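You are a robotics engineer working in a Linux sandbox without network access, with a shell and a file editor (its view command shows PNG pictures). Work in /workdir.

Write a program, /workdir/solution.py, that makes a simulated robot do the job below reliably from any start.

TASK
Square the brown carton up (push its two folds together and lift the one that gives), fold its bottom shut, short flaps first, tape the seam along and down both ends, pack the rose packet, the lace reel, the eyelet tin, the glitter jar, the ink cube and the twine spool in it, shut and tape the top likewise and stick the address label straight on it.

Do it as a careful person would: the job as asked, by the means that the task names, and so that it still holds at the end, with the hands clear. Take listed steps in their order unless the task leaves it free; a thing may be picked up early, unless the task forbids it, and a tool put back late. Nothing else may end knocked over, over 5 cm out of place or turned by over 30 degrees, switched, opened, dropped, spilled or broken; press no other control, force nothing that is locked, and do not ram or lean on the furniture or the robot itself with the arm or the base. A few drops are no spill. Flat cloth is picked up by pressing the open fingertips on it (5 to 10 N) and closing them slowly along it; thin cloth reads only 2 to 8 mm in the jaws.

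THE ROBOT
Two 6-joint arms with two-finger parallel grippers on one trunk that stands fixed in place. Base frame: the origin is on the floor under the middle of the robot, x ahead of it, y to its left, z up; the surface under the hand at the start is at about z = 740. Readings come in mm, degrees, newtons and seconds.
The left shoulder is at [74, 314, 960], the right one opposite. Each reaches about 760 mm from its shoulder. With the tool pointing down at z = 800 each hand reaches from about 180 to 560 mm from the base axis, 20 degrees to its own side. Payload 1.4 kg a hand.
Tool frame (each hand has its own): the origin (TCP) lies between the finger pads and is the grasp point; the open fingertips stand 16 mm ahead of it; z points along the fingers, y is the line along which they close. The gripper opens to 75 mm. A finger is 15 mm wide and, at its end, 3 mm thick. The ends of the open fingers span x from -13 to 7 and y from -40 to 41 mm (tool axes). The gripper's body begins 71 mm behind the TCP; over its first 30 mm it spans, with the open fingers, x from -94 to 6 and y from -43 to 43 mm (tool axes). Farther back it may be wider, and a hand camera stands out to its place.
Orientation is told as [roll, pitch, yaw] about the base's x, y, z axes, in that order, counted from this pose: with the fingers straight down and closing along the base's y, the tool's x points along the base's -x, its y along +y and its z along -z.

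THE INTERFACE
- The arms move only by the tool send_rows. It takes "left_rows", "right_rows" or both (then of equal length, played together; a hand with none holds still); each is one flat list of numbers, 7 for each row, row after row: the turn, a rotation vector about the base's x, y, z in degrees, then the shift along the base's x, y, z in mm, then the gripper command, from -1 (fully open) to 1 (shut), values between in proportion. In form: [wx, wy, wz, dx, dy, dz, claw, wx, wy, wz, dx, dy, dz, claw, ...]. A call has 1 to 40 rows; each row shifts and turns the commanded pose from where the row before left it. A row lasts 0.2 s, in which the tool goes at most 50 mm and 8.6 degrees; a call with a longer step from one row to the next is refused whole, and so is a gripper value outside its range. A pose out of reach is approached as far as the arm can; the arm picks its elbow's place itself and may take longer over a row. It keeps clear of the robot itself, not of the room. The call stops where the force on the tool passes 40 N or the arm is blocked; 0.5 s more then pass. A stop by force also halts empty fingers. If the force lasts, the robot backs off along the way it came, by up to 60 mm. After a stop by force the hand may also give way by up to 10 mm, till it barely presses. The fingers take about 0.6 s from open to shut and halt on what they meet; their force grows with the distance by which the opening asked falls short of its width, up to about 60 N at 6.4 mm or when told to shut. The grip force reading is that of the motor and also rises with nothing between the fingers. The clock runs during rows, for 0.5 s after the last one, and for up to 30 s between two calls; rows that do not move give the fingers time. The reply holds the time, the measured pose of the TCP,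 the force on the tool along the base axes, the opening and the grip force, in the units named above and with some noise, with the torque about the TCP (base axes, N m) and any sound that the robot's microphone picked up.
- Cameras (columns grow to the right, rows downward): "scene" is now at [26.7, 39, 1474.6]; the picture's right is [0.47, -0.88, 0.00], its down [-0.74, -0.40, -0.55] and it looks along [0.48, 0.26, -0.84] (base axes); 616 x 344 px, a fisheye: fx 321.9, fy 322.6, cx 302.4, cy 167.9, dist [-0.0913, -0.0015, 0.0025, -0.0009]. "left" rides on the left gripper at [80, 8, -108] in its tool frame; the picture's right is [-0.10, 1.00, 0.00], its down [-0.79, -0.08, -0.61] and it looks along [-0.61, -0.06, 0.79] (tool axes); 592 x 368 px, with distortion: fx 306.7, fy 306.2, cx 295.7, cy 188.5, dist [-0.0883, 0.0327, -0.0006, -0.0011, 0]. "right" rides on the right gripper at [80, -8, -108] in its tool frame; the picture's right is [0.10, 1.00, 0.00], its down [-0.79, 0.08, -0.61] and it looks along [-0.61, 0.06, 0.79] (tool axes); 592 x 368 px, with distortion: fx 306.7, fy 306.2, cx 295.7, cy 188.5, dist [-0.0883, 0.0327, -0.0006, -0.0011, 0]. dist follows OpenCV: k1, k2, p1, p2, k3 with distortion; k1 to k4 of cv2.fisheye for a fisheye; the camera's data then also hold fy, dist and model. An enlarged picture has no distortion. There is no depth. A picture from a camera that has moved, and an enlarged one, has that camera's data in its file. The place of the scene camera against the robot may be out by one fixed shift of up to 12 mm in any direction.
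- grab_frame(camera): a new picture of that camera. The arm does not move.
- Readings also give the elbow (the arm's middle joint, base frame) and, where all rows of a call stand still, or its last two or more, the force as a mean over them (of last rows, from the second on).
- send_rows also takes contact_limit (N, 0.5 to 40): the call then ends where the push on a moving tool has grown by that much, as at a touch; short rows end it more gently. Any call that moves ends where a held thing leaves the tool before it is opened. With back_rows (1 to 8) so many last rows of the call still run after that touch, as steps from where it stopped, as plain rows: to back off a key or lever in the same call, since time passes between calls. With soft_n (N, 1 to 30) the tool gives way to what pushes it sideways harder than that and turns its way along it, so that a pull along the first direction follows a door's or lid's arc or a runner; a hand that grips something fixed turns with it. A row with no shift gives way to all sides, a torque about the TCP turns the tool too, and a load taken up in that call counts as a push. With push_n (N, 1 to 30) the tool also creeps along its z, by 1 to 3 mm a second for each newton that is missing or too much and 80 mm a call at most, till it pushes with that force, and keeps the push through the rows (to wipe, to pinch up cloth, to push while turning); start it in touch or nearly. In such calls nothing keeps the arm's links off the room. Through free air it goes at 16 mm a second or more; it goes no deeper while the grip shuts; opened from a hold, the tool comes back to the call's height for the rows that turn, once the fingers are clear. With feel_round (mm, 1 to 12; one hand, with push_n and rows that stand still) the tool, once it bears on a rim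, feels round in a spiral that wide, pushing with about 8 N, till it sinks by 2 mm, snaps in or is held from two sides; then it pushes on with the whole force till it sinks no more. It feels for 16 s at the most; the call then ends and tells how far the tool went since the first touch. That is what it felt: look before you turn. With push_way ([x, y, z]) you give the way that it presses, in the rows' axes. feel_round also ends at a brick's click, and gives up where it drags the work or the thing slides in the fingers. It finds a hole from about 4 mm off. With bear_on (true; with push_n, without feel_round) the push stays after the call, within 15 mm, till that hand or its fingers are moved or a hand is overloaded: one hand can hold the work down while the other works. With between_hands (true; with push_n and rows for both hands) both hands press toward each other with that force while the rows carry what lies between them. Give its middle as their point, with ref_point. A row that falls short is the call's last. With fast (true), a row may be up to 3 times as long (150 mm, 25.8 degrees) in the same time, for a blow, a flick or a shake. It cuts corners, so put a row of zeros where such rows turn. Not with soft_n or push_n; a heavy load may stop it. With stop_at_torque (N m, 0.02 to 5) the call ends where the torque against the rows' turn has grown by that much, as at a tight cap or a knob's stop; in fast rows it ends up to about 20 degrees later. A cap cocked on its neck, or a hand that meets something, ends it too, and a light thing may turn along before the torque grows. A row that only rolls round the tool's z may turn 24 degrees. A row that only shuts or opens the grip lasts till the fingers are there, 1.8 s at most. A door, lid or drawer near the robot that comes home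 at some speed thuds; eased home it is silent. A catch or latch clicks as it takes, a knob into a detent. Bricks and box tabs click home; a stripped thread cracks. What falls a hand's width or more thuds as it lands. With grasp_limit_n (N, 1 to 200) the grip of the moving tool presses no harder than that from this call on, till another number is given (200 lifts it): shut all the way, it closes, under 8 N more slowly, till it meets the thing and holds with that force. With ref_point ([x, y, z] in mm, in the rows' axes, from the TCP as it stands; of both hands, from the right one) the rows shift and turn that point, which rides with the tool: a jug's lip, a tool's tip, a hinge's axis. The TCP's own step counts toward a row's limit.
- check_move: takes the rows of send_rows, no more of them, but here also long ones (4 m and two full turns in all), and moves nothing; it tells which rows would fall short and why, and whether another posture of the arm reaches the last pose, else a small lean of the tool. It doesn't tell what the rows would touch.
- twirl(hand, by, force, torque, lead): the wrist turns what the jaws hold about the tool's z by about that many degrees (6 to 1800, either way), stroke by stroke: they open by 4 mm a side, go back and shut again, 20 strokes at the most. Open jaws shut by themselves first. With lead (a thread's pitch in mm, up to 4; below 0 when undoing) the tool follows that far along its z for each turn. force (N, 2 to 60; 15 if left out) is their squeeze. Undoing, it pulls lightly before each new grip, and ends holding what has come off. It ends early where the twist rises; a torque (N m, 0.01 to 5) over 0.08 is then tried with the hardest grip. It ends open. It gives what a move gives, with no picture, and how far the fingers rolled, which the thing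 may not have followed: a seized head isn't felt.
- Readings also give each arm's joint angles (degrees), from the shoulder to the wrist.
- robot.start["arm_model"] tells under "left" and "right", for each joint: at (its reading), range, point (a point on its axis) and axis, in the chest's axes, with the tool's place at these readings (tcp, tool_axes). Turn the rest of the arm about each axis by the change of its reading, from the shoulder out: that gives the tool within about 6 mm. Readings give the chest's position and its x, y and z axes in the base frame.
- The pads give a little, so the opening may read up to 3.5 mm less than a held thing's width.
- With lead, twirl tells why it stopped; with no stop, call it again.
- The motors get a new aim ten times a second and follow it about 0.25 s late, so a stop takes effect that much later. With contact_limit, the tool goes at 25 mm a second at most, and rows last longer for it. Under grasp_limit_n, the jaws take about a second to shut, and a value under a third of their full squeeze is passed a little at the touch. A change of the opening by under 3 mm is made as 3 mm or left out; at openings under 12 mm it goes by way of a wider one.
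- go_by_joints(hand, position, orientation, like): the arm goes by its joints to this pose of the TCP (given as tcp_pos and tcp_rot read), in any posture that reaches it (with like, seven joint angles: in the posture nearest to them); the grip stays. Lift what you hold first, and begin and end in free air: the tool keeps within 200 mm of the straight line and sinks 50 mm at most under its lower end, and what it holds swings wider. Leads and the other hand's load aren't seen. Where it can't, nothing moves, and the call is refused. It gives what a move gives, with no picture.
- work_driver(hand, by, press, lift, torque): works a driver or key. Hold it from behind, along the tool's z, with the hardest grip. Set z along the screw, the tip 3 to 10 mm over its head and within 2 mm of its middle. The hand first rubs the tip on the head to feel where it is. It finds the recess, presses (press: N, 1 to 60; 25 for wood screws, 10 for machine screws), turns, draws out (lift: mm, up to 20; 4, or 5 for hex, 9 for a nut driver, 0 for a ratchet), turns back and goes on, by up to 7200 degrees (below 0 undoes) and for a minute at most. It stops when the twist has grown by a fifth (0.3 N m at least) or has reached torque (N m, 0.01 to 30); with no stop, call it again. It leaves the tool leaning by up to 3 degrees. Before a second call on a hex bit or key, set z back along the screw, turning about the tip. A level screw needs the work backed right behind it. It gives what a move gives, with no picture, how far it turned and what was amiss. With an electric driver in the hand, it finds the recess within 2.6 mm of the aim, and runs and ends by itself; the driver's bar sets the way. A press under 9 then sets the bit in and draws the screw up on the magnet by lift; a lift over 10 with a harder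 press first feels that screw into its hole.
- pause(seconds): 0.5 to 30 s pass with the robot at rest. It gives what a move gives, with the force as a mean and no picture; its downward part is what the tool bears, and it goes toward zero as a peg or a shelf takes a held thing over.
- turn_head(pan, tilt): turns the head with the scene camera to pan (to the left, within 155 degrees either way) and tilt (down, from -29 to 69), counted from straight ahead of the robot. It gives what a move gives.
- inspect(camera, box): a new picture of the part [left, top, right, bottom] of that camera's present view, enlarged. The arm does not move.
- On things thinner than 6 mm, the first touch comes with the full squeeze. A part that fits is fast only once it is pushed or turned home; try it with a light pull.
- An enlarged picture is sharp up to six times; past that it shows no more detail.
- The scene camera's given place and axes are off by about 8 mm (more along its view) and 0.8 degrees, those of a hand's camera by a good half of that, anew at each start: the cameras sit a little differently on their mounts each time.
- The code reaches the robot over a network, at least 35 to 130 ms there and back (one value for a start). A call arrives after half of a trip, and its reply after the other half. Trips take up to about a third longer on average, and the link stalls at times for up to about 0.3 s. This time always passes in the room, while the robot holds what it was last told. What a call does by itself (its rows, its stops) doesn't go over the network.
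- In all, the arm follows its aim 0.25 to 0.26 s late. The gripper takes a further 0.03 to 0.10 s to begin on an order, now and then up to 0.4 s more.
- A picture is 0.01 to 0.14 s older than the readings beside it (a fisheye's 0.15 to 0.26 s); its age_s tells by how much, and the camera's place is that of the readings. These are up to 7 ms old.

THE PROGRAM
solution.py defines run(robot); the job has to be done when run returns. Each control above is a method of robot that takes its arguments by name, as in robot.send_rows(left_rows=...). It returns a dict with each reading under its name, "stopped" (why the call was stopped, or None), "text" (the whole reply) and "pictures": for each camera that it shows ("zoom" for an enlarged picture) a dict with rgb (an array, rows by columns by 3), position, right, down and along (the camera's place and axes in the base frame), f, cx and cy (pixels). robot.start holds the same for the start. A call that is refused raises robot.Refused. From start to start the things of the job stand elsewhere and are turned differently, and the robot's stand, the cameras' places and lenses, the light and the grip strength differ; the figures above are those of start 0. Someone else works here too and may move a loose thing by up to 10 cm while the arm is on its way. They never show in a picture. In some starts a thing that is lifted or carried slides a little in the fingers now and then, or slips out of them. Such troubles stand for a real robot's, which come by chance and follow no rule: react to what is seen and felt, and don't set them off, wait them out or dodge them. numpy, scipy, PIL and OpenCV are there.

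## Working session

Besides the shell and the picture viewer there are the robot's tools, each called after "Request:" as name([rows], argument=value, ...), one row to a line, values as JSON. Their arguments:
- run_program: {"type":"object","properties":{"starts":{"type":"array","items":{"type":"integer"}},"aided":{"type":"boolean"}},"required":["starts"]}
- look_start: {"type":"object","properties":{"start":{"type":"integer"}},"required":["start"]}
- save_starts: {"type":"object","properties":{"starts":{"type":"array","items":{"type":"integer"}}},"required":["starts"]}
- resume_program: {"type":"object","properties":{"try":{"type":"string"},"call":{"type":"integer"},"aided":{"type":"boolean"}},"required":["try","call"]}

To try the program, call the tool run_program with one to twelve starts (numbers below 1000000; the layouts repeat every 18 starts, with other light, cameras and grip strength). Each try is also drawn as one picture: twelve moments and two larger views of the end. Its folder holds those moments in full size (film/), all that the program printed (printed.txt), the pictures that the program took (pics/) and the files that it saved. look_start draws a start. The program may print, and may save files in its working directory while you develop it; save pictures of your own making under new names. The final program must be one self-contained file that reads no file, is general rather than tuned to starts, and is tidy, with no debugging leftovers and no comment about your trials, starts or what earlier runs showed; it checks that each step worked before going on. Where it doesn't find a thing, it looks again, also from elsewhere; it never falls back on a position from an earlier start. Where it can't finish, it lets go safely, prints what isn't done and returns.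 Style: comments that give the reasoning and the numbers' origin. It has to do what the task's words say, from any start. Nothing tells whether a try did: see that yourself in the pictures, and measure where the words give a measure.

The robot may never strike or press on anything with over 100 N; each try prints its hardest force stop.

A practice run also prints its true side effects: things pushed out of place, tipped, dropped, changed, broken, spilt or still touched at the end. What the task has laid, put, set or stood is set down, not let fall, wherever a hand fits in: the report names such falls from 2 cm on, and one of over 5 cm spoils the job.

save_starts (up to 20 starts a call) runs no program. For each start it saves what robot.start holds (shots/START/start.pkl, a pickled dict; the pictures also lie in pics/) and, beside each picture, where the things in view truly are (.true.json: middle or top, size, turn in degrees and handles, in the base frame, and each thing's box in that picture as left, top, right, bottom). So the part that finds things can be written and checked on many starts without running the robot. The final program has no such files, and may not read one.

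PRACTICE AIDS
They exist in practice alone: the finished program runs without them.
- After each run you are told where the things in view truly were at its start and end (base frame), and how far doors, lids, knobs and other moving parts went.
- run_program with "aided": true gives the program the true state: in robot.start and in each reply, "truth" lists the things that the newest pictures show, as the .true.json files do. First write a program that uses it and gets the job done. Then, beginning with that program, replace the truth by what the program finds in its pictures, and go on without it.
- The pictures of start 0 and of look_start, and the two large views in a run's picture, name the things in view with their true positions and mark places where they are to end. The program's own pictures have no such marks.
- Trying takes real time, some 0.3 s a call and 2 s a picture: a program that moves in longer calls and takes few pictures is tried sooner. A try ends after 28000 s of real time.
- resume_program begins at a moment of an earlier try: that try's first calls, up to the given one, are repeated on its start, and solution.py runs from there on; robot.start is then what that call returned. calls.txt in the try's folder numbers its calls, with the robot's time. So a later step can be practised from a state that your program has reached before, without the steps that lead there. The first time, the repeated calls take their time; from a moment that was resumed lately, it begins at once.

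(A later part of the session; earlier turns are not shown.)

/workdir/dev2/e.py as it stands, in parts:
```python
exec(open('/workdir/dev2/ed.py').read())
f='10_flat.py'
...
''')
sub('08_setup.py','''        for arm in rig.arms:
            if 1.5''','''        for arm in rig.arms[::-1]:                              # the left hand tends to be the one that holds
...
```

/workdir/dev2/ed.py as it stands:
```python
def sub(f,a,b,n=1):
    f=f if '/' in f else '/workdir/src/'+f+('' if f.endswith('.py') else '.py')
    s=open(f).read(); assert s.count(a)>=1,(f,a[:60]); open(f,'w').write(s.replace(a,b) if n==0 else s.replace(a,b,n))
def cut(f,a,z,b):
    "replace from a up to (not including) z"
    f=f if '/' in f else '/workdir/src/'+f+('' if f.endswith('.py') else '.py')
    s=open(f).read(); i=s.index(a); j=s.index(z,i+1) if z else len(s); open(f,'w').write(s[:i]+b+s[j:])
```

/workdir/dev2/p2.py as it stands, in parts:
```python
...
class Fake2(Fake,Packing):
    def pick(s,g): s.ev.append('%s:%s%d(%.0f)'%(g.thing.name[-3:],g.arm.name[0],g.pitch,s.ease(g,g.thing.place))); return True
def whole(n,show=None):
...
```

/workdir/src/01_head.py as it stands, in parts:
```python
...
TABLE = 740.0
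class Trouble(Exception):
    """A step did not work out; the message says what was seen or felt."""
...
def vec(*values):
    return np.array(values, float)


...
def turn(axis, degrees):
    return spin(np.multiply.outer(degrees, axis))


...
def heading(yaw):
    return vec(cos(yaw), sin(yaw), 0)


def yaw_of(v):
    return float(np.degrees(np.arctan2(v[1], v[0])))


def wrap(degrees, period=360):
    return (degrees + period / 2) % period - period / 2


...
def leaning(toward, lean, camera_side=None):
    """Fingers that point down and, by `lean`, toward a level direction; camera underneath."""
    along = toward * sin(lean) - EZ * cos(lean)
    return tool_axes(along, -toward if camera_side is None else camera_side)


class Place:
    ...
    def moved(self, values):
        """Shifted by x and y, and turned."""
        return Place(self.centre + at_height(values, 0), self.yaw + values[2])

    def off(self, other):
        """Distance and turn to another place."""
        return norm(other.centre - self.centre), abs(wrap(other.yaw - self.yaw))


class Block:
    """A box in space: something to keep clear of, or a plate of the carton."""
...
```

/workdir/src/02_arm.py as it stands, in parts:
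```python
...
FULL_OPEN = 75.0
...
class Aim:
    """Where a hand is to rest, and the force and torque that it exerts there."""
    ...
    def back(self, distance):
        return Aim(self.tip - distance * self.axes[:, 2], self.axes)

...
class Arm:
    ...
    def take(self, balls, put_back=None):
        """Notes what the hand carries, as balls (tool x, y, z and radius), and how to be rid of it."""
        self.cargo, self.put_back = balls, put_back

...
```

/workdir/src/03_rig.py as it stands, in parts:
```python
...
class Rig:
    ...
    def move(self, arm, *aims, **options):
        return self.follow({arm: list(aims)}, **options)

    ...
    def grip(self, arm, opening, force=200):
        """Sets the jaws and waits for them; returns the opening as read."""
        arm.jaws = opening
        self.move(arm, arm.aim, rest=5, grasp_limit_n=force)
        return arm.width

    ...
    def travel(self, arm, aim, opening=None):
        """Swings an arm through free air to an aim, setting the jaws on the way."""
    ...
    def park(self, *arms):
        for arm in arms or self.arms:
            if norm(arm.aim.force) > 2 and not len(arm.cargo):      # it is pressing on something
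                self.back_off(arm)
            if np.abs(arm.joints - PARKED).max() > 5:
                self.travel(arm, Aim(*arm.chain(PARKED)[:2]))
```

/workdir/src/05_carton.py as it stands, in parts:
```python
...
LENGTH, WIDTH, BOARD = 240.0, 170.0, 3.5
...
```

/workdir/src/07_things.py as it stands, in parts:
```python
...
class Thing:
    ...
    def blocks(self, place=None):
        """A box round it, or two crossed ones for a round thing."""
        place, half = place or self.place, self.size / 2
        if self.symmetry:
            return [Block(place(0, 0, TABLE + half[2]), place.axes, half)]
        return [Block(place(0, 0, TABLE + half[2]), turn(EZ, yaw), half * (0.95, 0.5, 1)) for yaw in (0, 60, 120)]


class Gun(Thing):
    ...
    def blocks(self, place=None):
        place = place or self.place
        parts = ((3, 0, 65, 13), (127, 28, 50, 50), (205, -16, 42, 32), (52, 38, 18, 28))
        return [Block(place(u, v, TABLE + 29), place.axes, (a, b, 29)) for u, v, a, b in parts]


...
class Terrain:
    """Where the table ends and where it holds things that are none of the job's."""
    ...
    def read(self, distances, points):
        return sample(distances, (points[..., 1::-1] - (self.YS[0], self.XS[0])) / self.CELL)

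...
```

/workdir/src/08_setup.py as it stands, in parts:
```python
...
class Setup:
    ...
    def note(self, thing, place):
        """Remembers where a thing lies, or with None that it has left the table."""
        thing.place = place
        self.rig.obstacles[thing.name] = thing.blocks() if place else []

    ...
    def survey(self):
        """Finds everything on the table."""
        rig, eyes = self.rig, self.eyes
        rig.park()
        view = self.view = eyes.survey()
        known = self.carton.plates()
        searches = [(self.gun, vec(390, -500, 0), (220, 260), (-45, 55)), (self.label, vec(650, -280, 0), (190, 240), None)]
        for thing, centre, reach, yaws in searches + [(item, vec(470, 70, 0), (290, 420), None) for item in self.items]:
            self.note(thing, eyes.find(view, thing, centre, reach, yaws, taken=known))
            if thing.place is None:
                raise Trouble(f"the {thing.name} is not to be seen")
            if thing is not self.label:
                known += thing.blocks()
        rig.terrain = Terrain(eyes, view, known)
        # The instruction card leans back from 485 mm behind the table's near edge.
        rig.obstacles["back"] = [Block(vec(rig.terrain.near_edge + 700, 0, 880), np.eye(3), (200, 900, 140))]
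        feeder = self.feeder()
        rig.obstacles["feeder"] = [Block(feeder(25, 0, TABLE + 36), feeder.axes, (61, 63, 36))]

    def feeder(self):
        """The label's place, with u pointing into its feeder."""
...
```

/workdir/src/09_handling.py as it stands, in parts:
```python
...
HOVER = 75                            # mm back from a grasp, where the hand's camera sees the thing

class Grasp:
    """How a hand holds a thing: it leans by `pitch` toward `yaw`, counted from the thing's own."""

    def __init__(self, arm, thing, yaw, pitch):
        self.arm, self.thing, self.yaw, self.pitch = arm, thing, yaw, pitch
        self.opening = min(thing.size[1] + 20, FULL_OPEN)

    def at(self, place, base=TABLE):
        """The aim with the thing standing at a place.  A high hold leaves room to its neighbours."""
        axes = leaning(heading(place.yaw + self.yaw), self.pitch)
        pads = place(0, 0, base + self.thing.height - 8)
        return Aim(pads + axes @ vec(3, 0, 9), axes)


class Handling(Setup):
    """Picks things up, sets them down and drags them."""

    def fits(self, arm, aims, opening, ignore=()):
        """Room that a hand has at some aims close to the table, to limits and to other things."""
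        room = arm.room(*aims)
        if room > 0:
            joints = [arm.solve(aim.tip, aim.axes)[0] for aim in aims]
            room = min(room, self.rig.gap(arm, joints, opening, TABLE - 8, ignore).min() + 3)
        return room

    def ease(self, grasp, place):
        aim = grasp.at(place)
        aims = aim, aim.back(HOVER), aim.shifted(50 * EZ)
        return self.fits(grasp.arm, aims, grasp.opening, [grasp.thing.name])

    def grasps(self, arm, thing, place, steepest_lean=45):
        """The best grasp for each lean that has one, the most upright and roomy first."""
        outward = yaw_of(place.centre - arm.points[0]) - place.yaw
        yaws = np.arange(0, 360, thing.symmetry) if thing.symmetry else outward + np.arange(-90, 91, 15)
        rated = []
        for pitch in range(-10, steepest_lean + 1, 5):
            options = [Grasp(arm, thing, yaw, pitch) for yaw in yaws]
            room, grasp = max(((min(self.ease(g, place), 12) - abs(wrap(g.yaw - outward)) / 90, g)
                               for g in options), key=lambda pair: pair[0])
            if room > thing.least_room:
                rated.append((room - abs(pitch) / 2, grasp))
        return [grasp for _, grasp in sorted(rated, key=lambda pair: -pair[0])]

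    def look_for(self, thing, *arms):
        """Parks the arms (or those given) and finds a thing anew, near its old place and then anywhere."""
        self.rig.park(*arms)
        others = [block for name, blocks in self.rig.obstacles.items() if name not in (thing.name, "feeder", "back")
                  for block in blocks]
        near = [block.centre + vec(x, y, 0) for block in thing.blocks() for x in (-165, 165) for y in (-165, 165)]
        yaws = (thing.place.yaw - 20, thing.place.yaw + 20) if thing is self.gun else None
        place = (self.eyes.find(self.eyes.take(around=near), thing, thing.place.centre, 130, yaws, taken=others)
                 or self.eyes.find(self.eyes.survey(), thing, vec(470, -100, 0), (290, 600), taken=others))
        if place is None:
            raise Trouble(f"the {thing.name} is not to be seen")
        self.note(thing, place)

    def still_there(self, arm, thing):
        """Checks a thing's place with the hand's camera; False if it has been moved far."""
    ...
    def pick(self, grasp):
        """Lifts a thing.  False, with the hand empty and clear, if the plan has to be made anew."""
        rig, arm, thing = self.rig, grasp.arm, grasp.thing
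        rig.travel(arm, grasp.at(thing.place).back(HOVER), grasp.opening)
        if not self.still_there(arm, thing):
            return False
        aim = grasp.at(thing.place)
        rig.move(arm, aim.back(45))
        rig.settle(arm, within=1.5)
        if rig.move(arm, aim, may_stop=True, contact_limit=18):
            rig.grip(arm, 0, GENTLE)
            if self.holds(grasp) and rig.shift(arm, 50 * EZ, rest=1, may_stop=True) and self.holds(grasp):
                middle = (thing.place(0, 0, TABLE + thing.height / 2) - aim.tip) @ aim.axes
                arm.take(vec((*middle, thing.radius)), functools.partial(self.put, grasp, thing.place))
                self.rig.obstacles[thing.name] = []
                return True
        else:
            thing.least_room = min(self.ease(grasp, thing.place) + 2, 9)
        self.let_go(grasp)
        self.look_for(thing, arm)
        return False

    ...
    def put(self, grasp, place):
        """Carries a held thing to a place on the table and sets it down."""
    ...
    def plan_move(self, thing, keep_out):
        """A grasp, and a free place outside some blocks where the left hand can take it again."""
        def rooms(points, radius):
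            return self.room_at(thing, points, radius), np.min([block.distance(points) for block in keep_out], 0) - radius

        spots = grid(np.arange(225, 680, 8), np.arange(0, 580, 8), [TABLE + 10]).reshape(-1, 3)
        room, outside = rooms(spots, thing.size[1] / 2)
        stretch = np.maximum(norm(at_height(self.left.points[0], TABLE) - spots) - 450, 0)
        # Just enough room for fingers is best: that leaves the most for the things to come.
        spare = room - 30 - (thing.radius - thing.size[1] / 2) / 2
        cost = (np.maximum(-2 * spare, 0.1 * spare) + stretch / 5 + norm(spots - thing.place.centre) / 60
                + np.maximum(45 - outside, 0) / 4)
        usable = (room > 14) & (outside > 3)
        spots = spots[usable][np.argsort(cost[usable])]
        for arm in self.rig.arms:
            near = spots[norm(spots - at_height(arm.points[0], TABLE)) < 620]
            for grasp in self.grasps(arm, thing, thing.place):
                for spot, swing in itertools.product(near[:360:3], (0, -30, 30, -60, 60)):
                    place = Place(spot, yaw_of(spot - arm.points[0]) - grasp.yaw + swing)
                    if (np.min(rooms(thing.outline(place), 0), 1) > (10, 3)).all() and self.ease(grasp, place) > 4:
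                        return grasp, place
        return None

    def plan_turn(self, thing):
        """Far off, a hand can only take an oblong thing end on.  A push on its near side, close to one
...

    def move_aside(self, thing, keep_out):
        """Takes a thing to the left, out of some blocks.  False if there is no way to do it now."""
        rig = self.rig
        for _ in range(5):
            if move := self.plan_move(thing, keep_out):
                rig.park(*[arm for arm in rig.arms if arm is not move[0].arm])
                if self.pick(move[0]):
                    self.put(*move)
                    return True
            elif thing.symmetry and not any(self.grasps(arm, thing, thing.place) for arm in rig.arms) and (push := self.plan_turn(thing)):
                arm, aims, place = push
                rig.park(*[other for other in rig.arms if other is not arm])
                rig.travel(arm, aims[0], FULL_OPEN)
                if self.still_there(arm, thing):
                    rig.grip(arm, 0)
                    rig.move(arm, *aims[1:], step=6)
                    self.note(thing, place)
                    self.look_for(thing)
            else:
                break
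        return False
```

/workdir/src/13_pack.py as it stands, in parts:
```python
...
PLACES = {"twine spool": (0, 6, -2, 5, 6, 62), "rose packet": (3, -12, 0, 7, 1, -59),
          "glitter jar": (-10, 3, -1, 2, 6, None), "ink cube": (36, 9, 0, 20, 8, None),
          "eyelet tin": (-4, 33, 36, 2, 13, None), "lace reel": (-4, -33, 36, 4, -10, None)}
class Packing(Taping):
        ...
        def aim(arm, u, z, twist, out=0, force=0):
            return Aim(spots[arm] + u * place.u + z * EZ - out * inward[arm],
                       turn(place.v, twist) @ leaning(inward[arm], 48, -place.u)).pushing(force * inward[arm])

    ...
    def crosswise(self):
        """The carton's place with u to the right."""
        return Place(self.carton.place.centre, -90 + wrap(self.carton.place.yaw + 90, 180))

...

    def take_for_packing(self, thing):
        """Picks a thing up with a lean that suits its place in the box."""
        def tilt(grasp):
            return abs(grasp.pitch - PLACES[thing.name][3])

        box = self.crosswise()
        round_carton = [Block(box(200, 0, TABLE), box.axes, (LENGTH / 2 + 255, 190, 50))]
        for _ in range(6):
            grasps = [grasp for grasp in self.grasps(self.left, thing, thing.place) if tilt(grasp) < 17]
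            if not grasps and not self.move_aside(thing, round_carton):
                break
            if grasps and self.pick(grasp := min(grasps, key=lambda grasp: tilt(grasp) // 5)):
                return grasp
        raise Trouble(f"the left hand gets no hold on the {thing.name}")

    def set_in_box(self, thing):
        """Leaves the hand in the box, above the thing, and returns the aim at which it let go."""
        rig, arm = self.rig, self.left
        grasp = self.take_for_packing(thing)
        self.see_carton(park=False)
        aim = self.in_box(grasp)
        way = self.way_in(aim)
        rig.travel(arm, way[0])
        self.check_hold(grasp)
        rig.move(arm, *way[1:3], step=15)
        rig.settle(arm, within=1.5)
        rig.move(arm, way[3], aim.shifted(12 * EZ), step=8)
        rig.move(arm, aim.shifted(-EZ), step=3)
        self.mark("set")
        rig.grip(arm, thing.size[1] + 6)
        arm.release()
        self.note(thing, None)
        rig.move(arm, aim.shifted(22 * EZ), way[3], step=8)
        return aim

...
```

View /tmp/a.png

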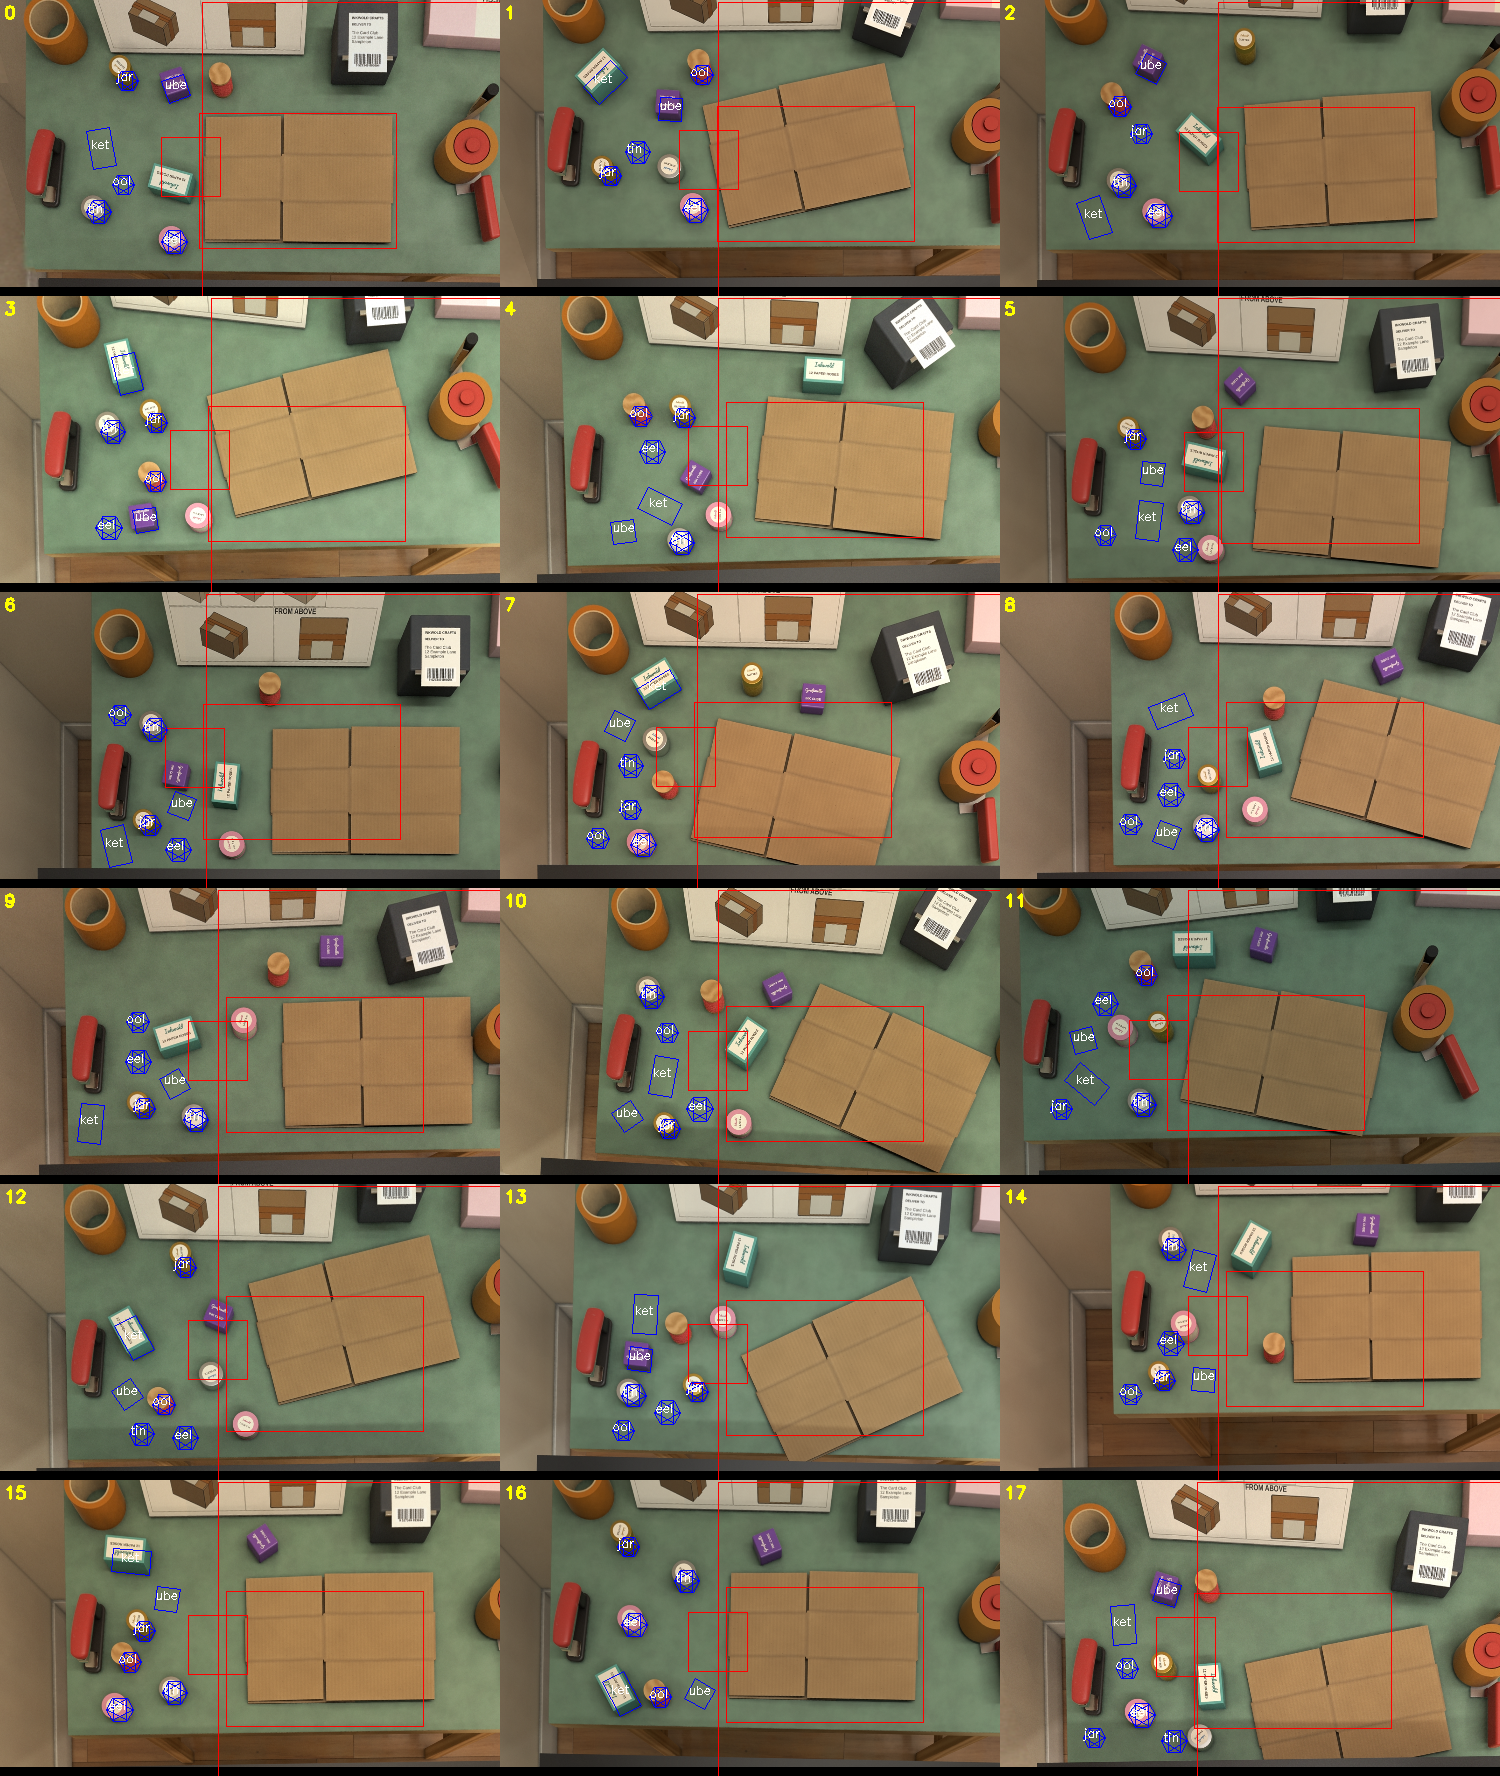

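```bash
cd /workdir; python3 - <<'E'
exec(open('/workdir/dev2/ed.py').read())
cut('09_handling','class Grasp:','class Handling','''class Grasp:
    """How a hand holds a thing: it leans by `pitch` toward `yaw`, counted from the thing's own.

    It may come down turned by `skew` and rolled by `roll`; the closing jaws then square the thing up.
    """

    def __init__(self, arm, thing, yaw, pitch, skew=0, roll=0):
        self.arm, self.thing, self.yaw, self.pitch, self.skew, self.roll = arm, thing, yaw, pitch, skew, roll
        self.opening = FULL_OPEN if skew else min(thing.size[1] + 20, FULL_OPEN)

    def at(self, place, base=TABLE, skew=0, roll=0):
        """The aim with the thing standing at a place.  A high hold leaves room to its neighbours."""
        toward = heading(place.yaw + self.yaw + skew)
        axes = turn(toward, roll) @ leaning(toward, self.pitch)
        pads = place(0, 0, base + self.thing.height - 8 - abs(self.roll) / 3)
        return Aim(pads + axes @ vec(3, 0, 9), axes)

    def taking(self, place):
        return self.at(place, TABLE, self.skew, self.roll)

    def squared(self):
        """The same hold once the jaws have shut."""
        other = copy.copy(self)
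        other.skew = other.roll = 0
        return other


''')
sub('09_handling','''        pads = place(0, 0, base + self.thing.height - 8 - abs(self.roll) / 3)
''','''        pads = place(0, 0, base + self.thing.height - self.depth)
''')
sub('09_handling','''        self.opening = FULL_OPEN if skew else min(thing.size[1] + 20, FULL_OPEN)
''','''        self.opening = FULL_OPEN if skew else min(thing.size[1] + 20, FULL_OPEN)
        self.depth = 8 + abs(roll) / 3
''')
sub('09_handling','''        aim = grasp.at(place)
        aims = aim,''','''        aim = grasp.taking(place)
        aims = aim,''')
cut('09_handling','    def grasps(','    def look_for','''    def grasps(self, arm, thing, place):
        """The best grasp for each lean that has one, the most upright, square and roomy first."""
        outward = yaw_of(place.centre - arm.points[0]) - place.yaw
        yaws = np.arange(0, 360, thing.symmetry) if thing.symmetry else outward + np.arange(-90, 91, 15)
        rated = []
        for pitch in range(-10, 46, 5):
            options = [Grasp(arm, thing, yaw, pitch) for yaw in yaws]
            for yaw, skew in itertools.product(yaws if thing.symmetry else (), (-18, 18)):
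                aside = wrap(outward - yaw - skew)
                options += [Grasp(arm, thing, yaw, pitch, skew, roll) for roll in {0, 9 * np.sign(aside) * (abs(aside) > 40)}]
            merits = [(min(room, 12) - abs(wrap(g.yaw + g.skew - outward)) / 90 - (abs(g.skew) + abs(g.roll)) / 3, g)
                      for g in options if (room := self.ease(g, place)) > thing.least_room]
            if merits:
                merit, grasp = max(merits, key=lambda pair: pair[0])
                rated.append((merit - abs(pitch) / 2, grasp))
        return [grasp for _, grasp in sorted(rated, key=lambda pair: -pair[0])]

''')
sub('09_handling','''rig.travel(arm, grasp.at(thing.place).back(HOVER), grasp.opening)''','''rig.travel(arm, grasp.taking(thing.place).back(HOVER), grasp.opening)''')
sub('09_handling','''        aim = grasp.at(thing.place)
        rig.move(arm, aim.back(45))''','''        aim = grasp.taking(thing.place)
        rig.move(arm, aim.back(45))''')
sub('09_handling','''                arm.take(vec((*middle, thing.radius)), functools.partial(self.put, grasp, thing.place))''',
'''                arm.take(vec((*middle, thing.radius)), functools.partial(self.put, grasp, thing.place.moved((0, 0, grasp.skew))))''')
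sub('09_handling','''self.ease(grasp, place) > 4:''','''self.ease(grasp.squared(), place) > 4:''')
sub('08_setup','''        rig.terrain = Terrain(eyes, view, known)
''','''        feeder = self.feeder()
        rig.obstacles["feeder"] = [Block(feeder(25, 0, TABLE + 36), feeder.axes, (61, 63, 36))]
        rig.terrain = Terrain(eyes, view, known + rig.obstacles["feeder"])
''')
sub('08_setup','''(200, 900, 140))]
        feeder = self.feeder()
        rig.obstacles["feeder"] = [Block(feeder(25, 0, TABLE + 36), feeder.axes, (61, 63, 36))]
''','''(200, 900, 140))]
''')
sub('/workdir/dev2/p2.py',"'%s:%s%d(%.0f)'%(g.thing.name[-3:],g.arm.name[0],g.pitch,","'%s:%s%d%s(%.0f)'%(g.thing.name[-3:],g.arm.name[0],g.pitch,'s'*bool(g.skew)+'r'*bool(g.roll),")
E
OMP_NUM_THREADS=1 OPENBLAS_NUM_THREADS=1 python3 dev2/p2.py
```

```text
0 [402.  30.] -10.0 ool:l30(18) ket:l0(26) | ool:l5(23) ket:l5(26) jar:l25(14) jar:l0(19) ube:l20(8) tin:l0(14) eel:l0(18) 3s
1 [418. -10.] -45.0 tin:l0(18) DRAGr40(44,12) | ool:l30(11) ool:l5(13) ket:l5sr(4) jar:l0(15) ube:l20(17) tin:l0(18) eel:l0(15) 3s
2 [414. -10.] -45.0 jar:l45(7) ket:l0(23) DRAGr40(56,3) | ool:l5(5) ket:l5(21) jar:l0(16) ube:l25sr(8) tin:l0(18) eel:l0(18) 2s
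3 [409.  10.] -30.0 eel:l0(18) DRAGr40(64,14) | ool:l5(30) ket:l20s(1) jar:l0(13) ube:l20(17) tin:l0(18) eel:l0(18) 3s
4 [417. -30.] -45.0 ket:r40s(13) eel:l0(14) ube:l0(16) DRAGr40(62,6) | ool:l5(15) ket:l5(25) jar:l0(15) ube:l20(15) tin:l0(11) eel:l0(18) 3s
5 [405. -20.] -45.0 ube:l30(16) eel:l0(13) ket:l0(10) ool:l0(16) DRAGr40(76,6) | ool:l5(17) ket:l5(21) jar:l0(21) ube:l20(17) tin:l0(16) eel:l0(14) 3s
7 [408.  40.] 0.0 ube:l40s(14) jar:l30(13) ool:l0(30) tin:l0(16) DRAGr40(48,13) | ool:l5(8) ket:l5sr(11) jar:l0(13) ube:l20(15) tin:l0(18) eel:l0(6) 3s
6 [405.  20.] -20.0 ool:l30(13) eel:l-5(18) ket:l0(26) ube:l0(16) DRAGr40(143,0) | ool:l5(17) ket:l5s(3) jar:l0(13) ube:l20(17) tin:l0(18) eel:l0(4) 3s
9 [411. -30.] -45.0 ube:r40(18) ool:l40(16) eel:l0(13) ket:l0(20) DRAGr40(111,1) | ool:l5(26) ket:l5(5) jar:l0(22) ube:l20(17) tin:l0(17) eel:l0(17) 3s
8 [408. -30.] -45.0 ube:r25(3) ool:l25(13) ket:l0(11) eel:l0(18) jar:l0(31) DRAGr40(161,16) | ool:l5(13) ket:l5(14) jar:l0(19) ube:l20(12) tin:l0(5) eel:l0(13) 4s
11 [414. 100.] 20.0 ube:l45(7) ket:l35sr(6) jar:l0(17) eel:l0(16) DRAGr40(47,12) | ool:l20(11) ket:l5(12) jar:l0(22) ube:l20(12) tin:l0(18) eel:l0(15) 3s
10 [390. -30.] -45.0 ube:l30s(12) ket:l0(11) eel:l0(18) ool:l15(16) DRAGr40(126,24) | ool:l5(17) ket:l5(8) jar:l0(20) ube:l20(9) tin:l0(9) eel:l0(11) 3s
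13 [396. -30.] -45.0 ket:l35(16) eel:l0(14) ool:l0(15) DRAGr40(81,24) | ool:l5(15) ket:l5(24) jar:l0(13) ube:l20(13) tin:l0(15) eel:l0(18) 3s
12 [405. -30.] -45.0 eel:l0(18) ube:l0(16) tin:l0(18) DRAGr40(93,14) | ool:l5(13) ket:l10(12) jar:l25(13) jar:l0(20) ube:l20(13) tin:l0(16) eel:l0(7) 3s
15 [406. -30.] -45.0 ube:l45s(13) DRAGr40(50,1) | ool:l5(13) ket:l5sr(4) jar:l0(24) ube:l20(17) tin:l0(18) eel:l0(18) 2s
14 [458. -30.] -45.0 ube:r40(11) ool:l0(15) ket:l40(12) eel:l0(18) DRAGr40(137,1) | ool:l5(18) ket:l20(3) jar:l0(14) ube:l25(2) tin:l35(12) tin:l0(9) eel:l0(18) 3s
16 [414. -30.] -45.0 ube:l45s(9) DRAGr40(41,1) | ool:l5(13) ket:l5(26) jar:l30(11) jar:l0(14) ube:l20(13) tin:l15(11) eel:l0(18) 2s
17 [402.  40.] 0.0 ket:l0(26) ool:l15(16) tin:l-5(14) jar:l0(19) DRAGr40(168,11) | ool:l5(13) ket:l5(24) jar:l0(12) ube:l20(17) tin:l-5(7) eel:l0(13) 3s
```

```bash
cd /workdir; python3 - <<'E'
exec(open('/workdir/dev2/ed.py').read())
cut('09_handling','    def grasps(','    def look_for','''    def grasps(self, arm, thing, place, lean=0):
        """The best grasp for each pitch that has one; first those that are roomy, square and near `lean`."""
        outward = yaw_of(place.centre - arm.points[0]) - place.yaw
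        yaws = np.arange(0, 360, thing.symmetry) if thing.symmetry else outward + np.arange(-90, 91, 15)
        found = []
        for pitch in range(-10, 46, 5):
            options = [Grasp(arm, thing, yaw, pitch) for yaw in yaws]
            for yaw, skew in itertools.product(yaws if thing.symmetry else (), (-18, 18)):
                aside = wrap(outward - yaw - skew)
                options += [Grasp(arm, thing, yaw, pitch, skew, roll) for roll in {0, 9 * np.sign(aside) * (abs(aside) > 40)}]
            for g in options:
                g.room = self.ease(g, place)
                g.merit = min(g.room, 12) - abs(wrap(g.yaw + g.skew - outward)) / 90 - (abs(g.skew) + abs(g.roll)) / 3
            found += sorted((g for g in options if g.room > thing.least_room), key=lambda g: -g.merit)[:1]
        return sorted(found, key=lambda g: abs(g.pitch - lean) / 2 - g.merit)

''')
sub('09_handling','''        self.depth = 8 + abs(roll) / 3
''','''        self.depth = 8 + abs(roll) / 3
        self.room = self.merit = None
''')
sub('09_handling','min(self.ease(grasp, thing.place) + 2, 9)','min(grasp.room + 2, 9)')
cut('09_handling','    def move_aside(',None,'''    def plan_clearing(self, thing, keep_out):
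        """A move that takes a close neighbour away from a thing."""
        around = Block(thing.place(0, 0, TABLE), np.eye(3), (100, 100, 50))
        others = [(thing.place.off(item.place)[0], item) for item in self.items if item.place and item is not thing]
        moves = (self.plan_move(item, keep_out + [around]) for gap, item in sorted(others, key=lambda pair: pair[0]) if gap < 125)
        return next(filter(None, moves), None)

    def swing(self, thing, arm, aims, place):
        rig = self.rig
        rig.park(*[other for other in rig.arms if other is not arm])
        rig.travel(arm, aims[0], FULL_OPEN)
        if self.still_there(arm, thing):
            rig.grip(arm, 0)
            rig.move(arm, *aims[1:], step=6)
            self.note(thing, place)
            self.look_for(thing)

    def move_aside(self, thing, keep_out):
        """Takes a thing to the left, out of some blocks.  False if there is no way to do it now."""
        rig = self.rig
        for _ in range(6):
            hemmed_in = not any(self.grasps(arm, thing, thing.place) for arm in rig.arms)
            move = (self.plan_clearing if hemmed_in else self.plan_move)(thing, keep_out)
            if move:
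                rig.park(*[arm for arm in rig.arms if arm is not move[0].arm])
                if self.pick(move[0]):
                    self.put(*move)
                    if not hemmed_in:
                        return True
            elif hemmed_in and thing.symmetry and (push := self.plan_turn(thing)):
                self.swing(thing, *push)
            else:
                break
        return False
''')
cut('13_pack','    def take_for_packing(','    def set_in_box','''    def take_for_packing(self, thing):
        """Picks a thing up with a lean that suits its place in the box, if need be after moving it."""
        box, lean, moved = self.crosswise(), PLACES[thing.name][3], False
        round_carton = [Block(box(200, 0, TABLE), box.axes, (LENGTH / 2 + 255, 190, 50))]
        for _ in range(7):
            grasp = next((g for g in self.grasps(self.left, thing, thing.place, lean) if abs(g.pitch - lean) < 17), None)
            if grasp and (moved or grasp.merit > 2):
                if self.pick(grasp):
                    return grasp
            elif self.move_aside(thing, round_carton) or grasp:
                moved = True
            else:
                break
        raise Trouble(f"the left hand gets no hold on the {thing.name}")

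''')
E
OMP_NUM_THREADS=1 OPENBLAS_NUM_THREADS=1 python3 dev2/p2.py
```

```text
0 [402.  30.] -10.0 ool:l30(18) ket:l0(26) | ool:l5(23) ket:l5(26) jar:l25(14) jar:l0(19) ube:l25(17) tin:l0(14) eel:l5(12) 3s
1 [418. -10.] -45.0 tin:l0(18) DRAGr40(44,12) | ool:l30(11) ool:l5(13) ket:l0sr(7) ket:l5(25) jar:l0(15) ube:l20(17) tin:l0(18) eel:l5(11) 3s
2 [414. -10.] -45.0 jar:l45(7) ket:l0(23) DRAGr40(56,3) | ool:l10(10) ket:l5(21) jar:l0(16) ube:l30(10) tin:l0(18) eel:l5(18) 2s
3 [409.  10.] -30.0 eel:l0(18) DRAGr40(64,14) | ool:l5(30) ket:l25(12) ket:l5(26) jar:l0(13) ube:l20(17) tin:l0(18) eel:l5(17) 3s
4 [417. -30.] -45.0 ket:r40s(13) eel:l0(14) ube:l0(16) DRAGr40(62,6) | ool:l5(15) ket:l5(25) jar:l0(15) ube:l20(15) tin:l0(11) eel:l5(18) 4s
5 [405. -20.] -45.0 ube:l30(16) eel:l0(13) ket:l0(10) ool:l0(16) DRAGr40(76,6) | ool:l5(17) ket:l5(21) jar:l0(21) ube:l20(17) tin:l0(16) eel:l0(14) 4s
6 [405.  20.] -20.0 ool:l30(13) eel:l-5(18) ket:l0(26) ube:l0(16) DRAGr40(143,0) | ool:l5(17) ket:l0(6) jar:l0(13) ube:l20(17) tin:l0(18) eel:l-5(11) 4s
7 [408.  40.] 0.0 ube:l40s(14) jar:l30(13) ool:l0(30) tin:l0(16) DRAGr40(48,13) | ool:l0(13) ket:l10sr(15) jar:l0(13) ube:l20(15) tin:l0(18) eel:l-5(12) 4s
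8 [408. -30.] -45.0 ube:r25(3) ool:l25(13) ket:l0(11) eel:l0(18) jar:l0(31) DRAGr40(161,16) | ool:l5(13) ket:l5(14) jar:l0(19) ube:l20(12) tin:l-5(10) eel:l5(18) 5s
9 [411. -30.] -45.0 ube:r40(18) ool:l40(16) eel:l0(13) ket:l0(20) DRAGr40(111,1) | ool:l5(26) ket:l0(14) jar:l0(22) ube:l20(17) tin:l0(17) eel:l5(18) 3s
10 [390. -30.] -45.0 ube:l30s(12) ket:l0(11) eel:l0(18) ool:l15(16) DRAGr40(126,24) | ool:l5(17) ket:l5(8) jar:l0(20) ube:l20(9) tin:l0(9) eel:l0(11) 4s
11 [414. 100.] 20.0 ube:l45(7) ket:l35sr(6) jar:l0(17) eel:l0(16) DRAGr40(47,12) | ool:l20(11) ket:l5(12) jar:l0(22) ube:l20(12) tin:l0(18) eel:l5(12) 4s
13 [396. -30.] -45.0 ket:l35(16) eel:l0(14) ool:l0(15) DRAGr40(81,24) | ool:l5(15) ket:l5(24) jar:l0(13) ube:l20(13) tin:l0(15) eel:l5(15) 3s
12 [405. -30.] -45.0 eel:l0(18) ube:l0(16) tin:l0(18) DRAGr40(93,14) | ool:l5(13) ket:l10(12) jar:l25(13) jar:l0(20) ube:l20(13) tin:l0(16) eel:l10(10) 4s
15 [406. -30.] -45.0 ube:l45s(13) DRAGr40(50,1) | ool:l5(13) ket:l0sr(5) ket:l5(13) jar:l0(24) ube:l20(17) tin:l0(18) eel:l5(16) 3s
14 [458. -30.] -45.0 ube:r40(11) ool:l0(15) ket:l40(12) eel:l0(18) DRAGr40(137,1) | ool:l5(18) ket:l20(3) jar:l0(14) ube:l35(16) tin:l35(12) tin:l5(11) eel:l5(18) 4s
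16 [414. -30.] -45.0 ube:l45s(9) DRAGr40(41,1) | ool:l5(13) ket:l5(26) jar:l30(11) jar:l0(14) ube:l20(13) tin:l15(11) eel:l5(18) 2s
17 [402.  40.] 0.0 ket:l0(26) ool:l15(16) tin:l-5(14) jar:l0(19) DRAGr40(168,11) | ool:l5(13) ket:l5(24) jar:l0(12) ube:l20(17) tin:l-10(13) eel:l5(18) 4s
```

```bash
cd /workdir; sed -n 100,181p src/11_fold.py; cat src/12_tape.py
```

```text
        def holding(share, up):
            place = Place(start.centre + share * (end.centre - start.centre), start.yaw + share * (end.yaw - start.yaw))
            return Aim(place(20, -(WIDTH + BOARD) / 2, self.carton.rim + FLAP - 24 + up), leaning(-place.u, 50))

        for _ in range(3):
            seen = self.see_carton().place
            start = Place(seen.centre, 135 + wrap(seen.yaw - 135, 180))
            distance, twist = start.off(end)
            if distance < 14 and twist < 6:
                return
            self.pinch(holding(0, 0), 75)
            self.rig.move(self.left, *[holding(share, lift) for share in np.linspace(0, 1, 7)], step=12)
            self.rig.move(self.left, holding(1, 0), step=4)
            self.unpinch(42 * EZ + 50 * end.u)
            self.note_carton(self.carton.but(place=Place(end.centre, seen.yaw + end.yaw - start.yaw)))
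        raise Trouble("the carton does not stay where it is put")

    def seam(self):
        """The carton's place with u pointing away from the robot."""
        return Place(self.carton.place.centre, wrap(self.carton.place.yaw, 180))

    def on_longs(self, arms, angles, away=0):
        place, paths = self.seam(), {}
        for arm in arms:
            outward = place.v * arm.side
            hinge = place(0, arm.side * (WIDTH + BOARD) / 2, self.carton.rim)
            paths[arm] = [self.on_flap(outward, hinge, 55, angle, np.interp(angle, (0, 90), (55, 40)), -place.u,
                                       0 if away else np.interp(angle, (0, 60, 80, 90), (0, 4, 6, 10)), away) for angle in angles]
        return paths

    def fold_longs(self, *arms, start=0):
        """Takes the long flaps on these hands' sides down, and keeps them down."""
        for arm, (aim,) in self.on_longs(arms, [start], 40).items():
            self.rig.travel(arm, aim, 0)
        self.rig.follow(self.on_longs(arms, [angle for angle in (0, 15, 30, 45, 60, 70, 80, 90) if angle >= start]), step=6, rest=2)
        self.mark("longs")

    def see_longs(self):
        """How far the long flap on each hand's side is folded: not yet, sprung back, or taped."""
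        carton = self.carton.but(place=self.seam())
        pairs = [*itertools.product((0, 52), repeat=2), (90, 90)]
        return dict(zip((self.right, self.left), self.see_carton(["long"], [carton.but(long=pair) for pair in pairs]).long))

    def crease_longs(self):
        """Folds both long flaps and lets them spring back, for only a look tells whether they went
        down: one that jams on a short flap just pushes the carton aside."""
        self.fold_longs(*self.rig.arms)
        self.rig.wait(3)
        self.rig.follow(self.on_longs(self.rig.arms, [75, 60, 45]))
        self.rig.follow(self.on_longs(self.rig.arms, [40], 35))

    def astride(self, across, above, force=0):
        """The left hand with one open finger on each long flap, near the robot's end of the seam."""
        return self.pressing(self.seam(), (-77, across + 5, self.carton.top - 2 + above), -35, 35).pushing(-force * EZ)

    def hold_shut(self, folded):
        """Ends with the left hand holding both long flaps down.  The one that is folded farther goes
        first; it keeps the short flaps out of the other's way."""
        rig, left, right = self.rig, self.left, self.right
        for arm in sorted(rig.arms, key=lambda arm: -folded[arm]):
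            self.fold_longs(arm, start=45 if folded[arm] > 30 else 0)
        rig.move(left, *self.on_longs([left], [75, 60])[left], *self.on_longs([left], [50], 35)[left], step=10)
        left.jaws = FULL_OPEN
        rig.move(left, self.astride(8, 80), step=20)
        rig.move(left, self.astride(8, 35), self.astride(0, 1), self.astride(0, 0, 14), step=5, rest=1)
        self.mark("astride")
        if norm(left.lag) > 11:                                 # 4 to 7 mm on shut flaps
            raise Trouble("the long flaps do not go down")
        self.note_carton(self.carton.but(long=(90, 90)))
        rig.move(right, right.aim.slack().shifted(25 * EZ - 10 * self.seam().v), step=6)
        rig.shift(right, 40 * EZ - 120 * self.seam().v, step=25)

    def slide_to(self, centre):
        """Puts the carton lengthwise again once its long flaps are folded and offer no hold."""
        place, goal = self.seam(), Place(centre, 0)
        distance, twist = place.off(goal)
        if distance > 25 or twist > 9:
            hold = (0, 5, self.carton.top), -35, 35
            self.rig.travel(self.left, self.pressing(place, *hold).shifted(85 * EZ), FULL_OPEN)
            self.drag(self.left, place, goal, hold, 12)
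            self.note_carton(self.carton.but(place=goal))
            self.see_longs()


# --------------------------------------------------------------------------------- taping

# In the gun's frame (u from the handle to the roller, v to the blade's side, z up as it lies).
ROLLER, ROLLER_RADIUS = vec(234, -33, 0), 12.5
GUN_MIDDLE, GUN_WEIGHT = vec(125, 10, -5), 4.8
GUN_BALLS = vec((-45, 0, 0, 18), (0, 0, 0, 18), (55, 30, 0, 30), (127, 28, 0, 56), (185, -15, 0, 38), (228, -22, 0, 36))
HANDLE_HEIGHT = TABLE + 29


class GunGrip:
    """How the right hand holds the gun's handle: `along` it, and leaning toward the roller."""

    def __init__(self, along, lean, camera_side):
        self.camera_side = camera_side
        self.axes = tool_axes(vec(sin(lean), 0, -cos(lean)), camera_side * EX)
        self.tip = along * EX + TIP_AHEAD * self.axes[:, 2]

    def at(self, origin, axes, borne=1):
        aim = Aim(origin + axes @ self.tip, axes @ self.axes)
        return aim.pushing(borne * GUN_WEIGHT * EZ, origin + axes @ GUN_MIDDLE)

    def lying(self, place, lift=0, borne=0):
        return self.at(place(0, 0, HANDLE_HEIGHT + lift), place.axes, borne)

    def rolling(self, roller, axes, force=ZERO):
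        return self.at(roller - axes @ ROLLER, axes).pushing(force, roller)

    def gun_in(self, pose):
        """The gun's origin and axes, given the hand's pose."""
        axes = pose.axes @ self.axes.T
        return pose.tip - axes @ self.tip, axes

    def cargo(self):
        return np.c_[(GUN_BALLS[:, :3] - self.tip) @ self.axes, GUN_BALLS[:, 3]]


# Taping needs the camera toward the roller, and for that the gun has to lie turned to the left.
# As it lies at first it takes another grip, more upright the nearer it is to the base plate.
TAPING_GRIP = GunGrip(40, 22, 1)
CARRYING_GRIPS = [GunGrip(30, lean, -1) for lean in (25, 12, 0, -10, 35)]


class Taping(Folding):
    """Handles the tape gun.  It is drawn toward the robot, nose down."""

    gun_home = gun_rest = None        # where it belongs, and where it waits between the seams
    passes = 0                        # over the seam in hand

    def gun_ease(self, grip, place):
        return self.fits(self.right, [grip.lying(place), grip.lying(place, 90), grip.lying(place, 45, 1)], 56, [self.gun.name])

    def carrying_grip(self, *places):
        return max(CARRYING_GRIPS, key=lambda grip: min(12, *(self.gun_ease(grip, place) for place in places)))

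    def choose_gun_rest(self, carrying):
        """A free place beside the work where both grips reach the gun."""
        terrain, rated = self.rig.terrain, []
        for x, y, yaw in grid(np.arange(250, 400, 15), np.arange(-500, -360, 15), (55, 65, 75)).reshape(-1, 3):
            place = Place(vec(x, y, 0), yaw)
            centres = place(0, 0, TABLE + 10) + GUN_BALLS[:, :3] @ place.axes.T
            room = min((terrain.distance(centres) - GUN_BALLS[:, 3]).min(),
                       (norm((centres - self.work)[:, :2]) - GUN_BALLS[:, 3]).min() - 150,     # the turning carton
                       terrain.read(terrain.to_edge, centres[3:]).min() - 25)
            if room > 3:
                rated.append((min(room, 15, *(self.gun_ease(grip, place) for grip in (carrying, TAPING_GRIP)))
                              - norm(place.centre - vec(300, -410, 0)) / 50 - abs(yaw - 65) / 10, place))
        rating, place = max(rated, key=lambda pair: pair[0], default=(-9, None))
        if rating < -2:
            raise Trouble("there is no room to lay the tape gun ready")
        return place

    def take_gun(self, grip):
        rig, arm, gun = self.rig, self.right, self.gun
        # The fingers hide the gun from the hand's camera unless the hand stands off to that side.
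        for _ in range(3):
            rig.travel(arm, grip.lying(gun.place, 135).shifted(70 * grip.camera_side * gun.place.u + 20 * gun.place.v), FULL_OPEN)
            self.look("over")
            if self.still_there(arm, gun):
                break
        if self.gun_ease(grip, gun.place) < -3:
            raise Trouble("the tape gun has been moved out of this grip's reach")
        arm.jaws = 56
        rig.move(arm, grip.lying(gun.place, 80), grip.lying(gun.place, 40), step=20)
        rig.settle(arm, within=1)
        rig.move(arm, grip.lying(gun.place))
        rig.settle(arm, within=1.5)
        if not 18 < rig.grip(arm, 0) < 26:
            rig.grip(arm, 56)
            raise Trouble("the fingers missed the tape gun's handle")
        rig.move(arm, grip.lying(gun.place, 3, 1), grip.lying(gun.place, 60, 1), step=8, rest=1)
        arm.take(grip.cargo(), functools.partial(self.lay_gun, grip, gun.place))
        rig.obstacles[gun.name] = []

    def lay_gun(self, grip, place):
        rig, arm = self.rig, self.right
        rig.travel(arm, grip.lying(place, 60, 1))
        rig.move(arm, grip.lying(place, 12, 1))
        rig.settle(arm, within=1.5)
        rig.move(arm, grip.lying(place, 0, 1), grip.lying(place), step=3)
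        rig.grip(arm, 56)
        arm.release()
        rig.move(arm, grip.lying(place, 90), step=20)
        self.note(self.gun, place)

    def lay_gun_ready(self):
        self.look_for(self.gun)
        if self.gun_home and self.gun.place.off(self.gun_rest)[0] < 25 and self.gun_ease(TAPING_GRIP, self.gun.place) > 2:
            return
        grip = self.carrying_grip(self.gun.place)
        self.gun_rest = self.choose_gun_rest(grip)
        self.take_gun(grip)
        self.gun_home = self.gun_home or self.gun.place
        self.lay_gun(grip, self.gun_rest)
        self.look_for(self.gun)

    def return_gun(self):
        self.look_for(self.gun)
        grip = self.carrying_grip(self.gun.place, self.gun_home)
        self.take_gun(grip)
        self.lay_gun(grip, self.gun_home)
        self.look_for(self.gun)
        distance, twist = self.gun.place.off(self.gun_home)
        if distance > 25 or twist > 10:
            raise Trouble("the tape gun is not back in its place")

    def tape_shut(self, centre):
        """Folds the long flaps and tapes them; False if both jam on the short ones."""
        rig, grip = self.rig, TAPING_GRIP
        self.lay_gun_ready()
        folded = self.see_longs()
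        if max(folded.values()) < 30:
            self.crease_longs()
            folded = self.see_longs()
        if max(folded.values()) < 30:
            return False
        if min(folded.values()) > 30:
            self.slide_to(centre)
        self.hold_shut(folded)
        self.take_gun(grip)
        rips, self.passes = rig.heard("rip"), self.passes + 1
        self.tape_seam(grip)
        self.lay_gun(grip, self.gun_rest)
        self.see_carton()
        # New tape rips off its roll audibly every 20 mm: 12 times along the seam, 3 down each end.
        if self.taped_share() < 0.9 or (self.passes == 1 and rig.heard("rip") - rips < 18):
            raise Trouble("the tape did not take hold all the way")
        self.passes = 0
        return True

    def taped_share(self):
        """On how much of the upper seam the scene camera sees tape, which is yellower than the flaps."""
        place = self.seam()
        points = place.centre + grid(np.arange(-108, 109, 9), (-8, 8, -60, 60), [self.carton.top])[:, :, 0] @ place.axes.T
        view = self.eyes.take(around=[place(u, v, self.carton.top) for u in (-140, 140) for v in (-110, 110)])
        yellow = self.eyes.hues(view, sample(view.rgb, view.pixels(points)))[..., 1]
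        return np.mean(yellow[:, :2].min(1) - np.median(yellow[:, 2:]) > 0.17)

    def look(self, word):
        pass

    def beside_tape(self, above, force=0):
        """The shut left hand on the left long flap, clear of the gun."""
        place = self.seam()
        return Aim(place(-40, 60, self.carton.top + 3 + above), leaning(-place.v, 46, -place.u)).pushing(-force * EZ)

    def tape_seam(self, grip):
        rig, left, right, place = self.rig, self.left, self.right, self.seam()
        wall, top = LENGTH / 2 + BOARD + ROLLER_RADIUS, ROLLER_RADIUS
        rolling = 9 if self.passes == 1 else 12     # N on the roller; tape takes hold from about 6 N
        drift = np.zeros((2, 3))      # a shift and a turn that keep the roller on its track

        def roll(u, z, slope, force=(0, 0), step=4):
            roller, push = place(u, 0, self.carton.top + z), force[0] * place.u + force[1] * EZ
            axes = spin(drift[1]) @ place.axes @ turn(EY, slope) @ turn(EX, 90)
            rig.follow({right: [grip.rolling(roller + drift[0], axes, push)],
                        left: [hold.pushing(-0.7 * force[0] * place.u)]}, step=step)
            origin, axes = grip.gun_in(right.pose)
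            missing = roller - origin - axes @ ROLLER
            if right.width < 15:
                raise Trouble("the tape gun slipped out of the fingers")
            if norm(missing) > 25:                              # it keeps within 10 mm
                raise Trouble("the tape gun's roller does not find the carton where it should be")
            drift[0] = np.clip(drift[0] + 0.5 * (missing - push * (missing @ push) / (push @ push + 1e-9)), -12, 12)
            drift[1] = np.clip(drift[1] + 0.5 * np.degrees(np.cross(axes[:, 2], -place.v)), -5, 5)
            self.rolled(grip, u, z, slope, force, drift.ravel())

        hold = left.aim.pushing(-6 * EZ)
        rig.travel(right, grip.rolling(place(120, -130, self.carton.top + 40), place.axes @ turn(EY, 66) @ turn(EX, 90)))
        for u, z, slope in ((135, 36, 70), (160, 10, 73), (152, -54, 75)):
            roll(u, z, slope, step=15)
        roll(wall, -54, 75, (-3, 0))
        for z in (-54, -46, -36, -26, -14):
            roll(wall, z, 75, (-rolling, 0))
        # The end walls jut out under the flaps, and a roller that cuts a corner gets caught there.
        roll(wall, -12, 75, (-1, 0))
        roll(wall + 3, 18, 73, step=6)
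        roll(106, 20, 72, step=6)
        roll(106, top, 72, (0, -4))
        for u in (104, 90, 76, 62):
            roll(u, top, 72, (0, -rolling))
        self.mark("half")
        # The tape holds the flaps now, and the left hand makes way.
        rig.lift_off(left, 20 * EZ + 12 * place.v)
        left.jaws = 0
        rig.move(left, left.aim.shifted(50 * place.v), self.beside_tape(20), self.beside_tape(6), step=10)
        rig.bear(left, self.beside_tape(0), -20 * EZ)
        hold = left.aim
        for u in np.linspace(48, -108, 12):
            roll(u, top, np.interp(u, (-108, 60), (40, 72)), (0, -rolling), 5)
        roll(-112, top, 40, (0, -1))
        roll(-wall - 4, 14, 40, step=6)
        roll(-wall - 10, -18, 40, step=6)
        roll(-wall, -17, 40, (3, 0))
        for z in (-14, -22, -32, -42, -52):
            roll(-wall, z, 42, (rolling, 0))
        self.mark("near")
        # Raising the handle brings the blade down on the tape.
        for slope in (48, 54, 60):
            roll(-wall, -52, slope, (5, 0))
        for u, z in ((-150, -50), (-165, -20), (-165, 40)):
            roll(u, z, 62, step=8)
        rig.lift_off(left, 60 * EZ + 40 * place.v)
        self.mark("taped")

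    def rolled(self, *a):
        pass
```

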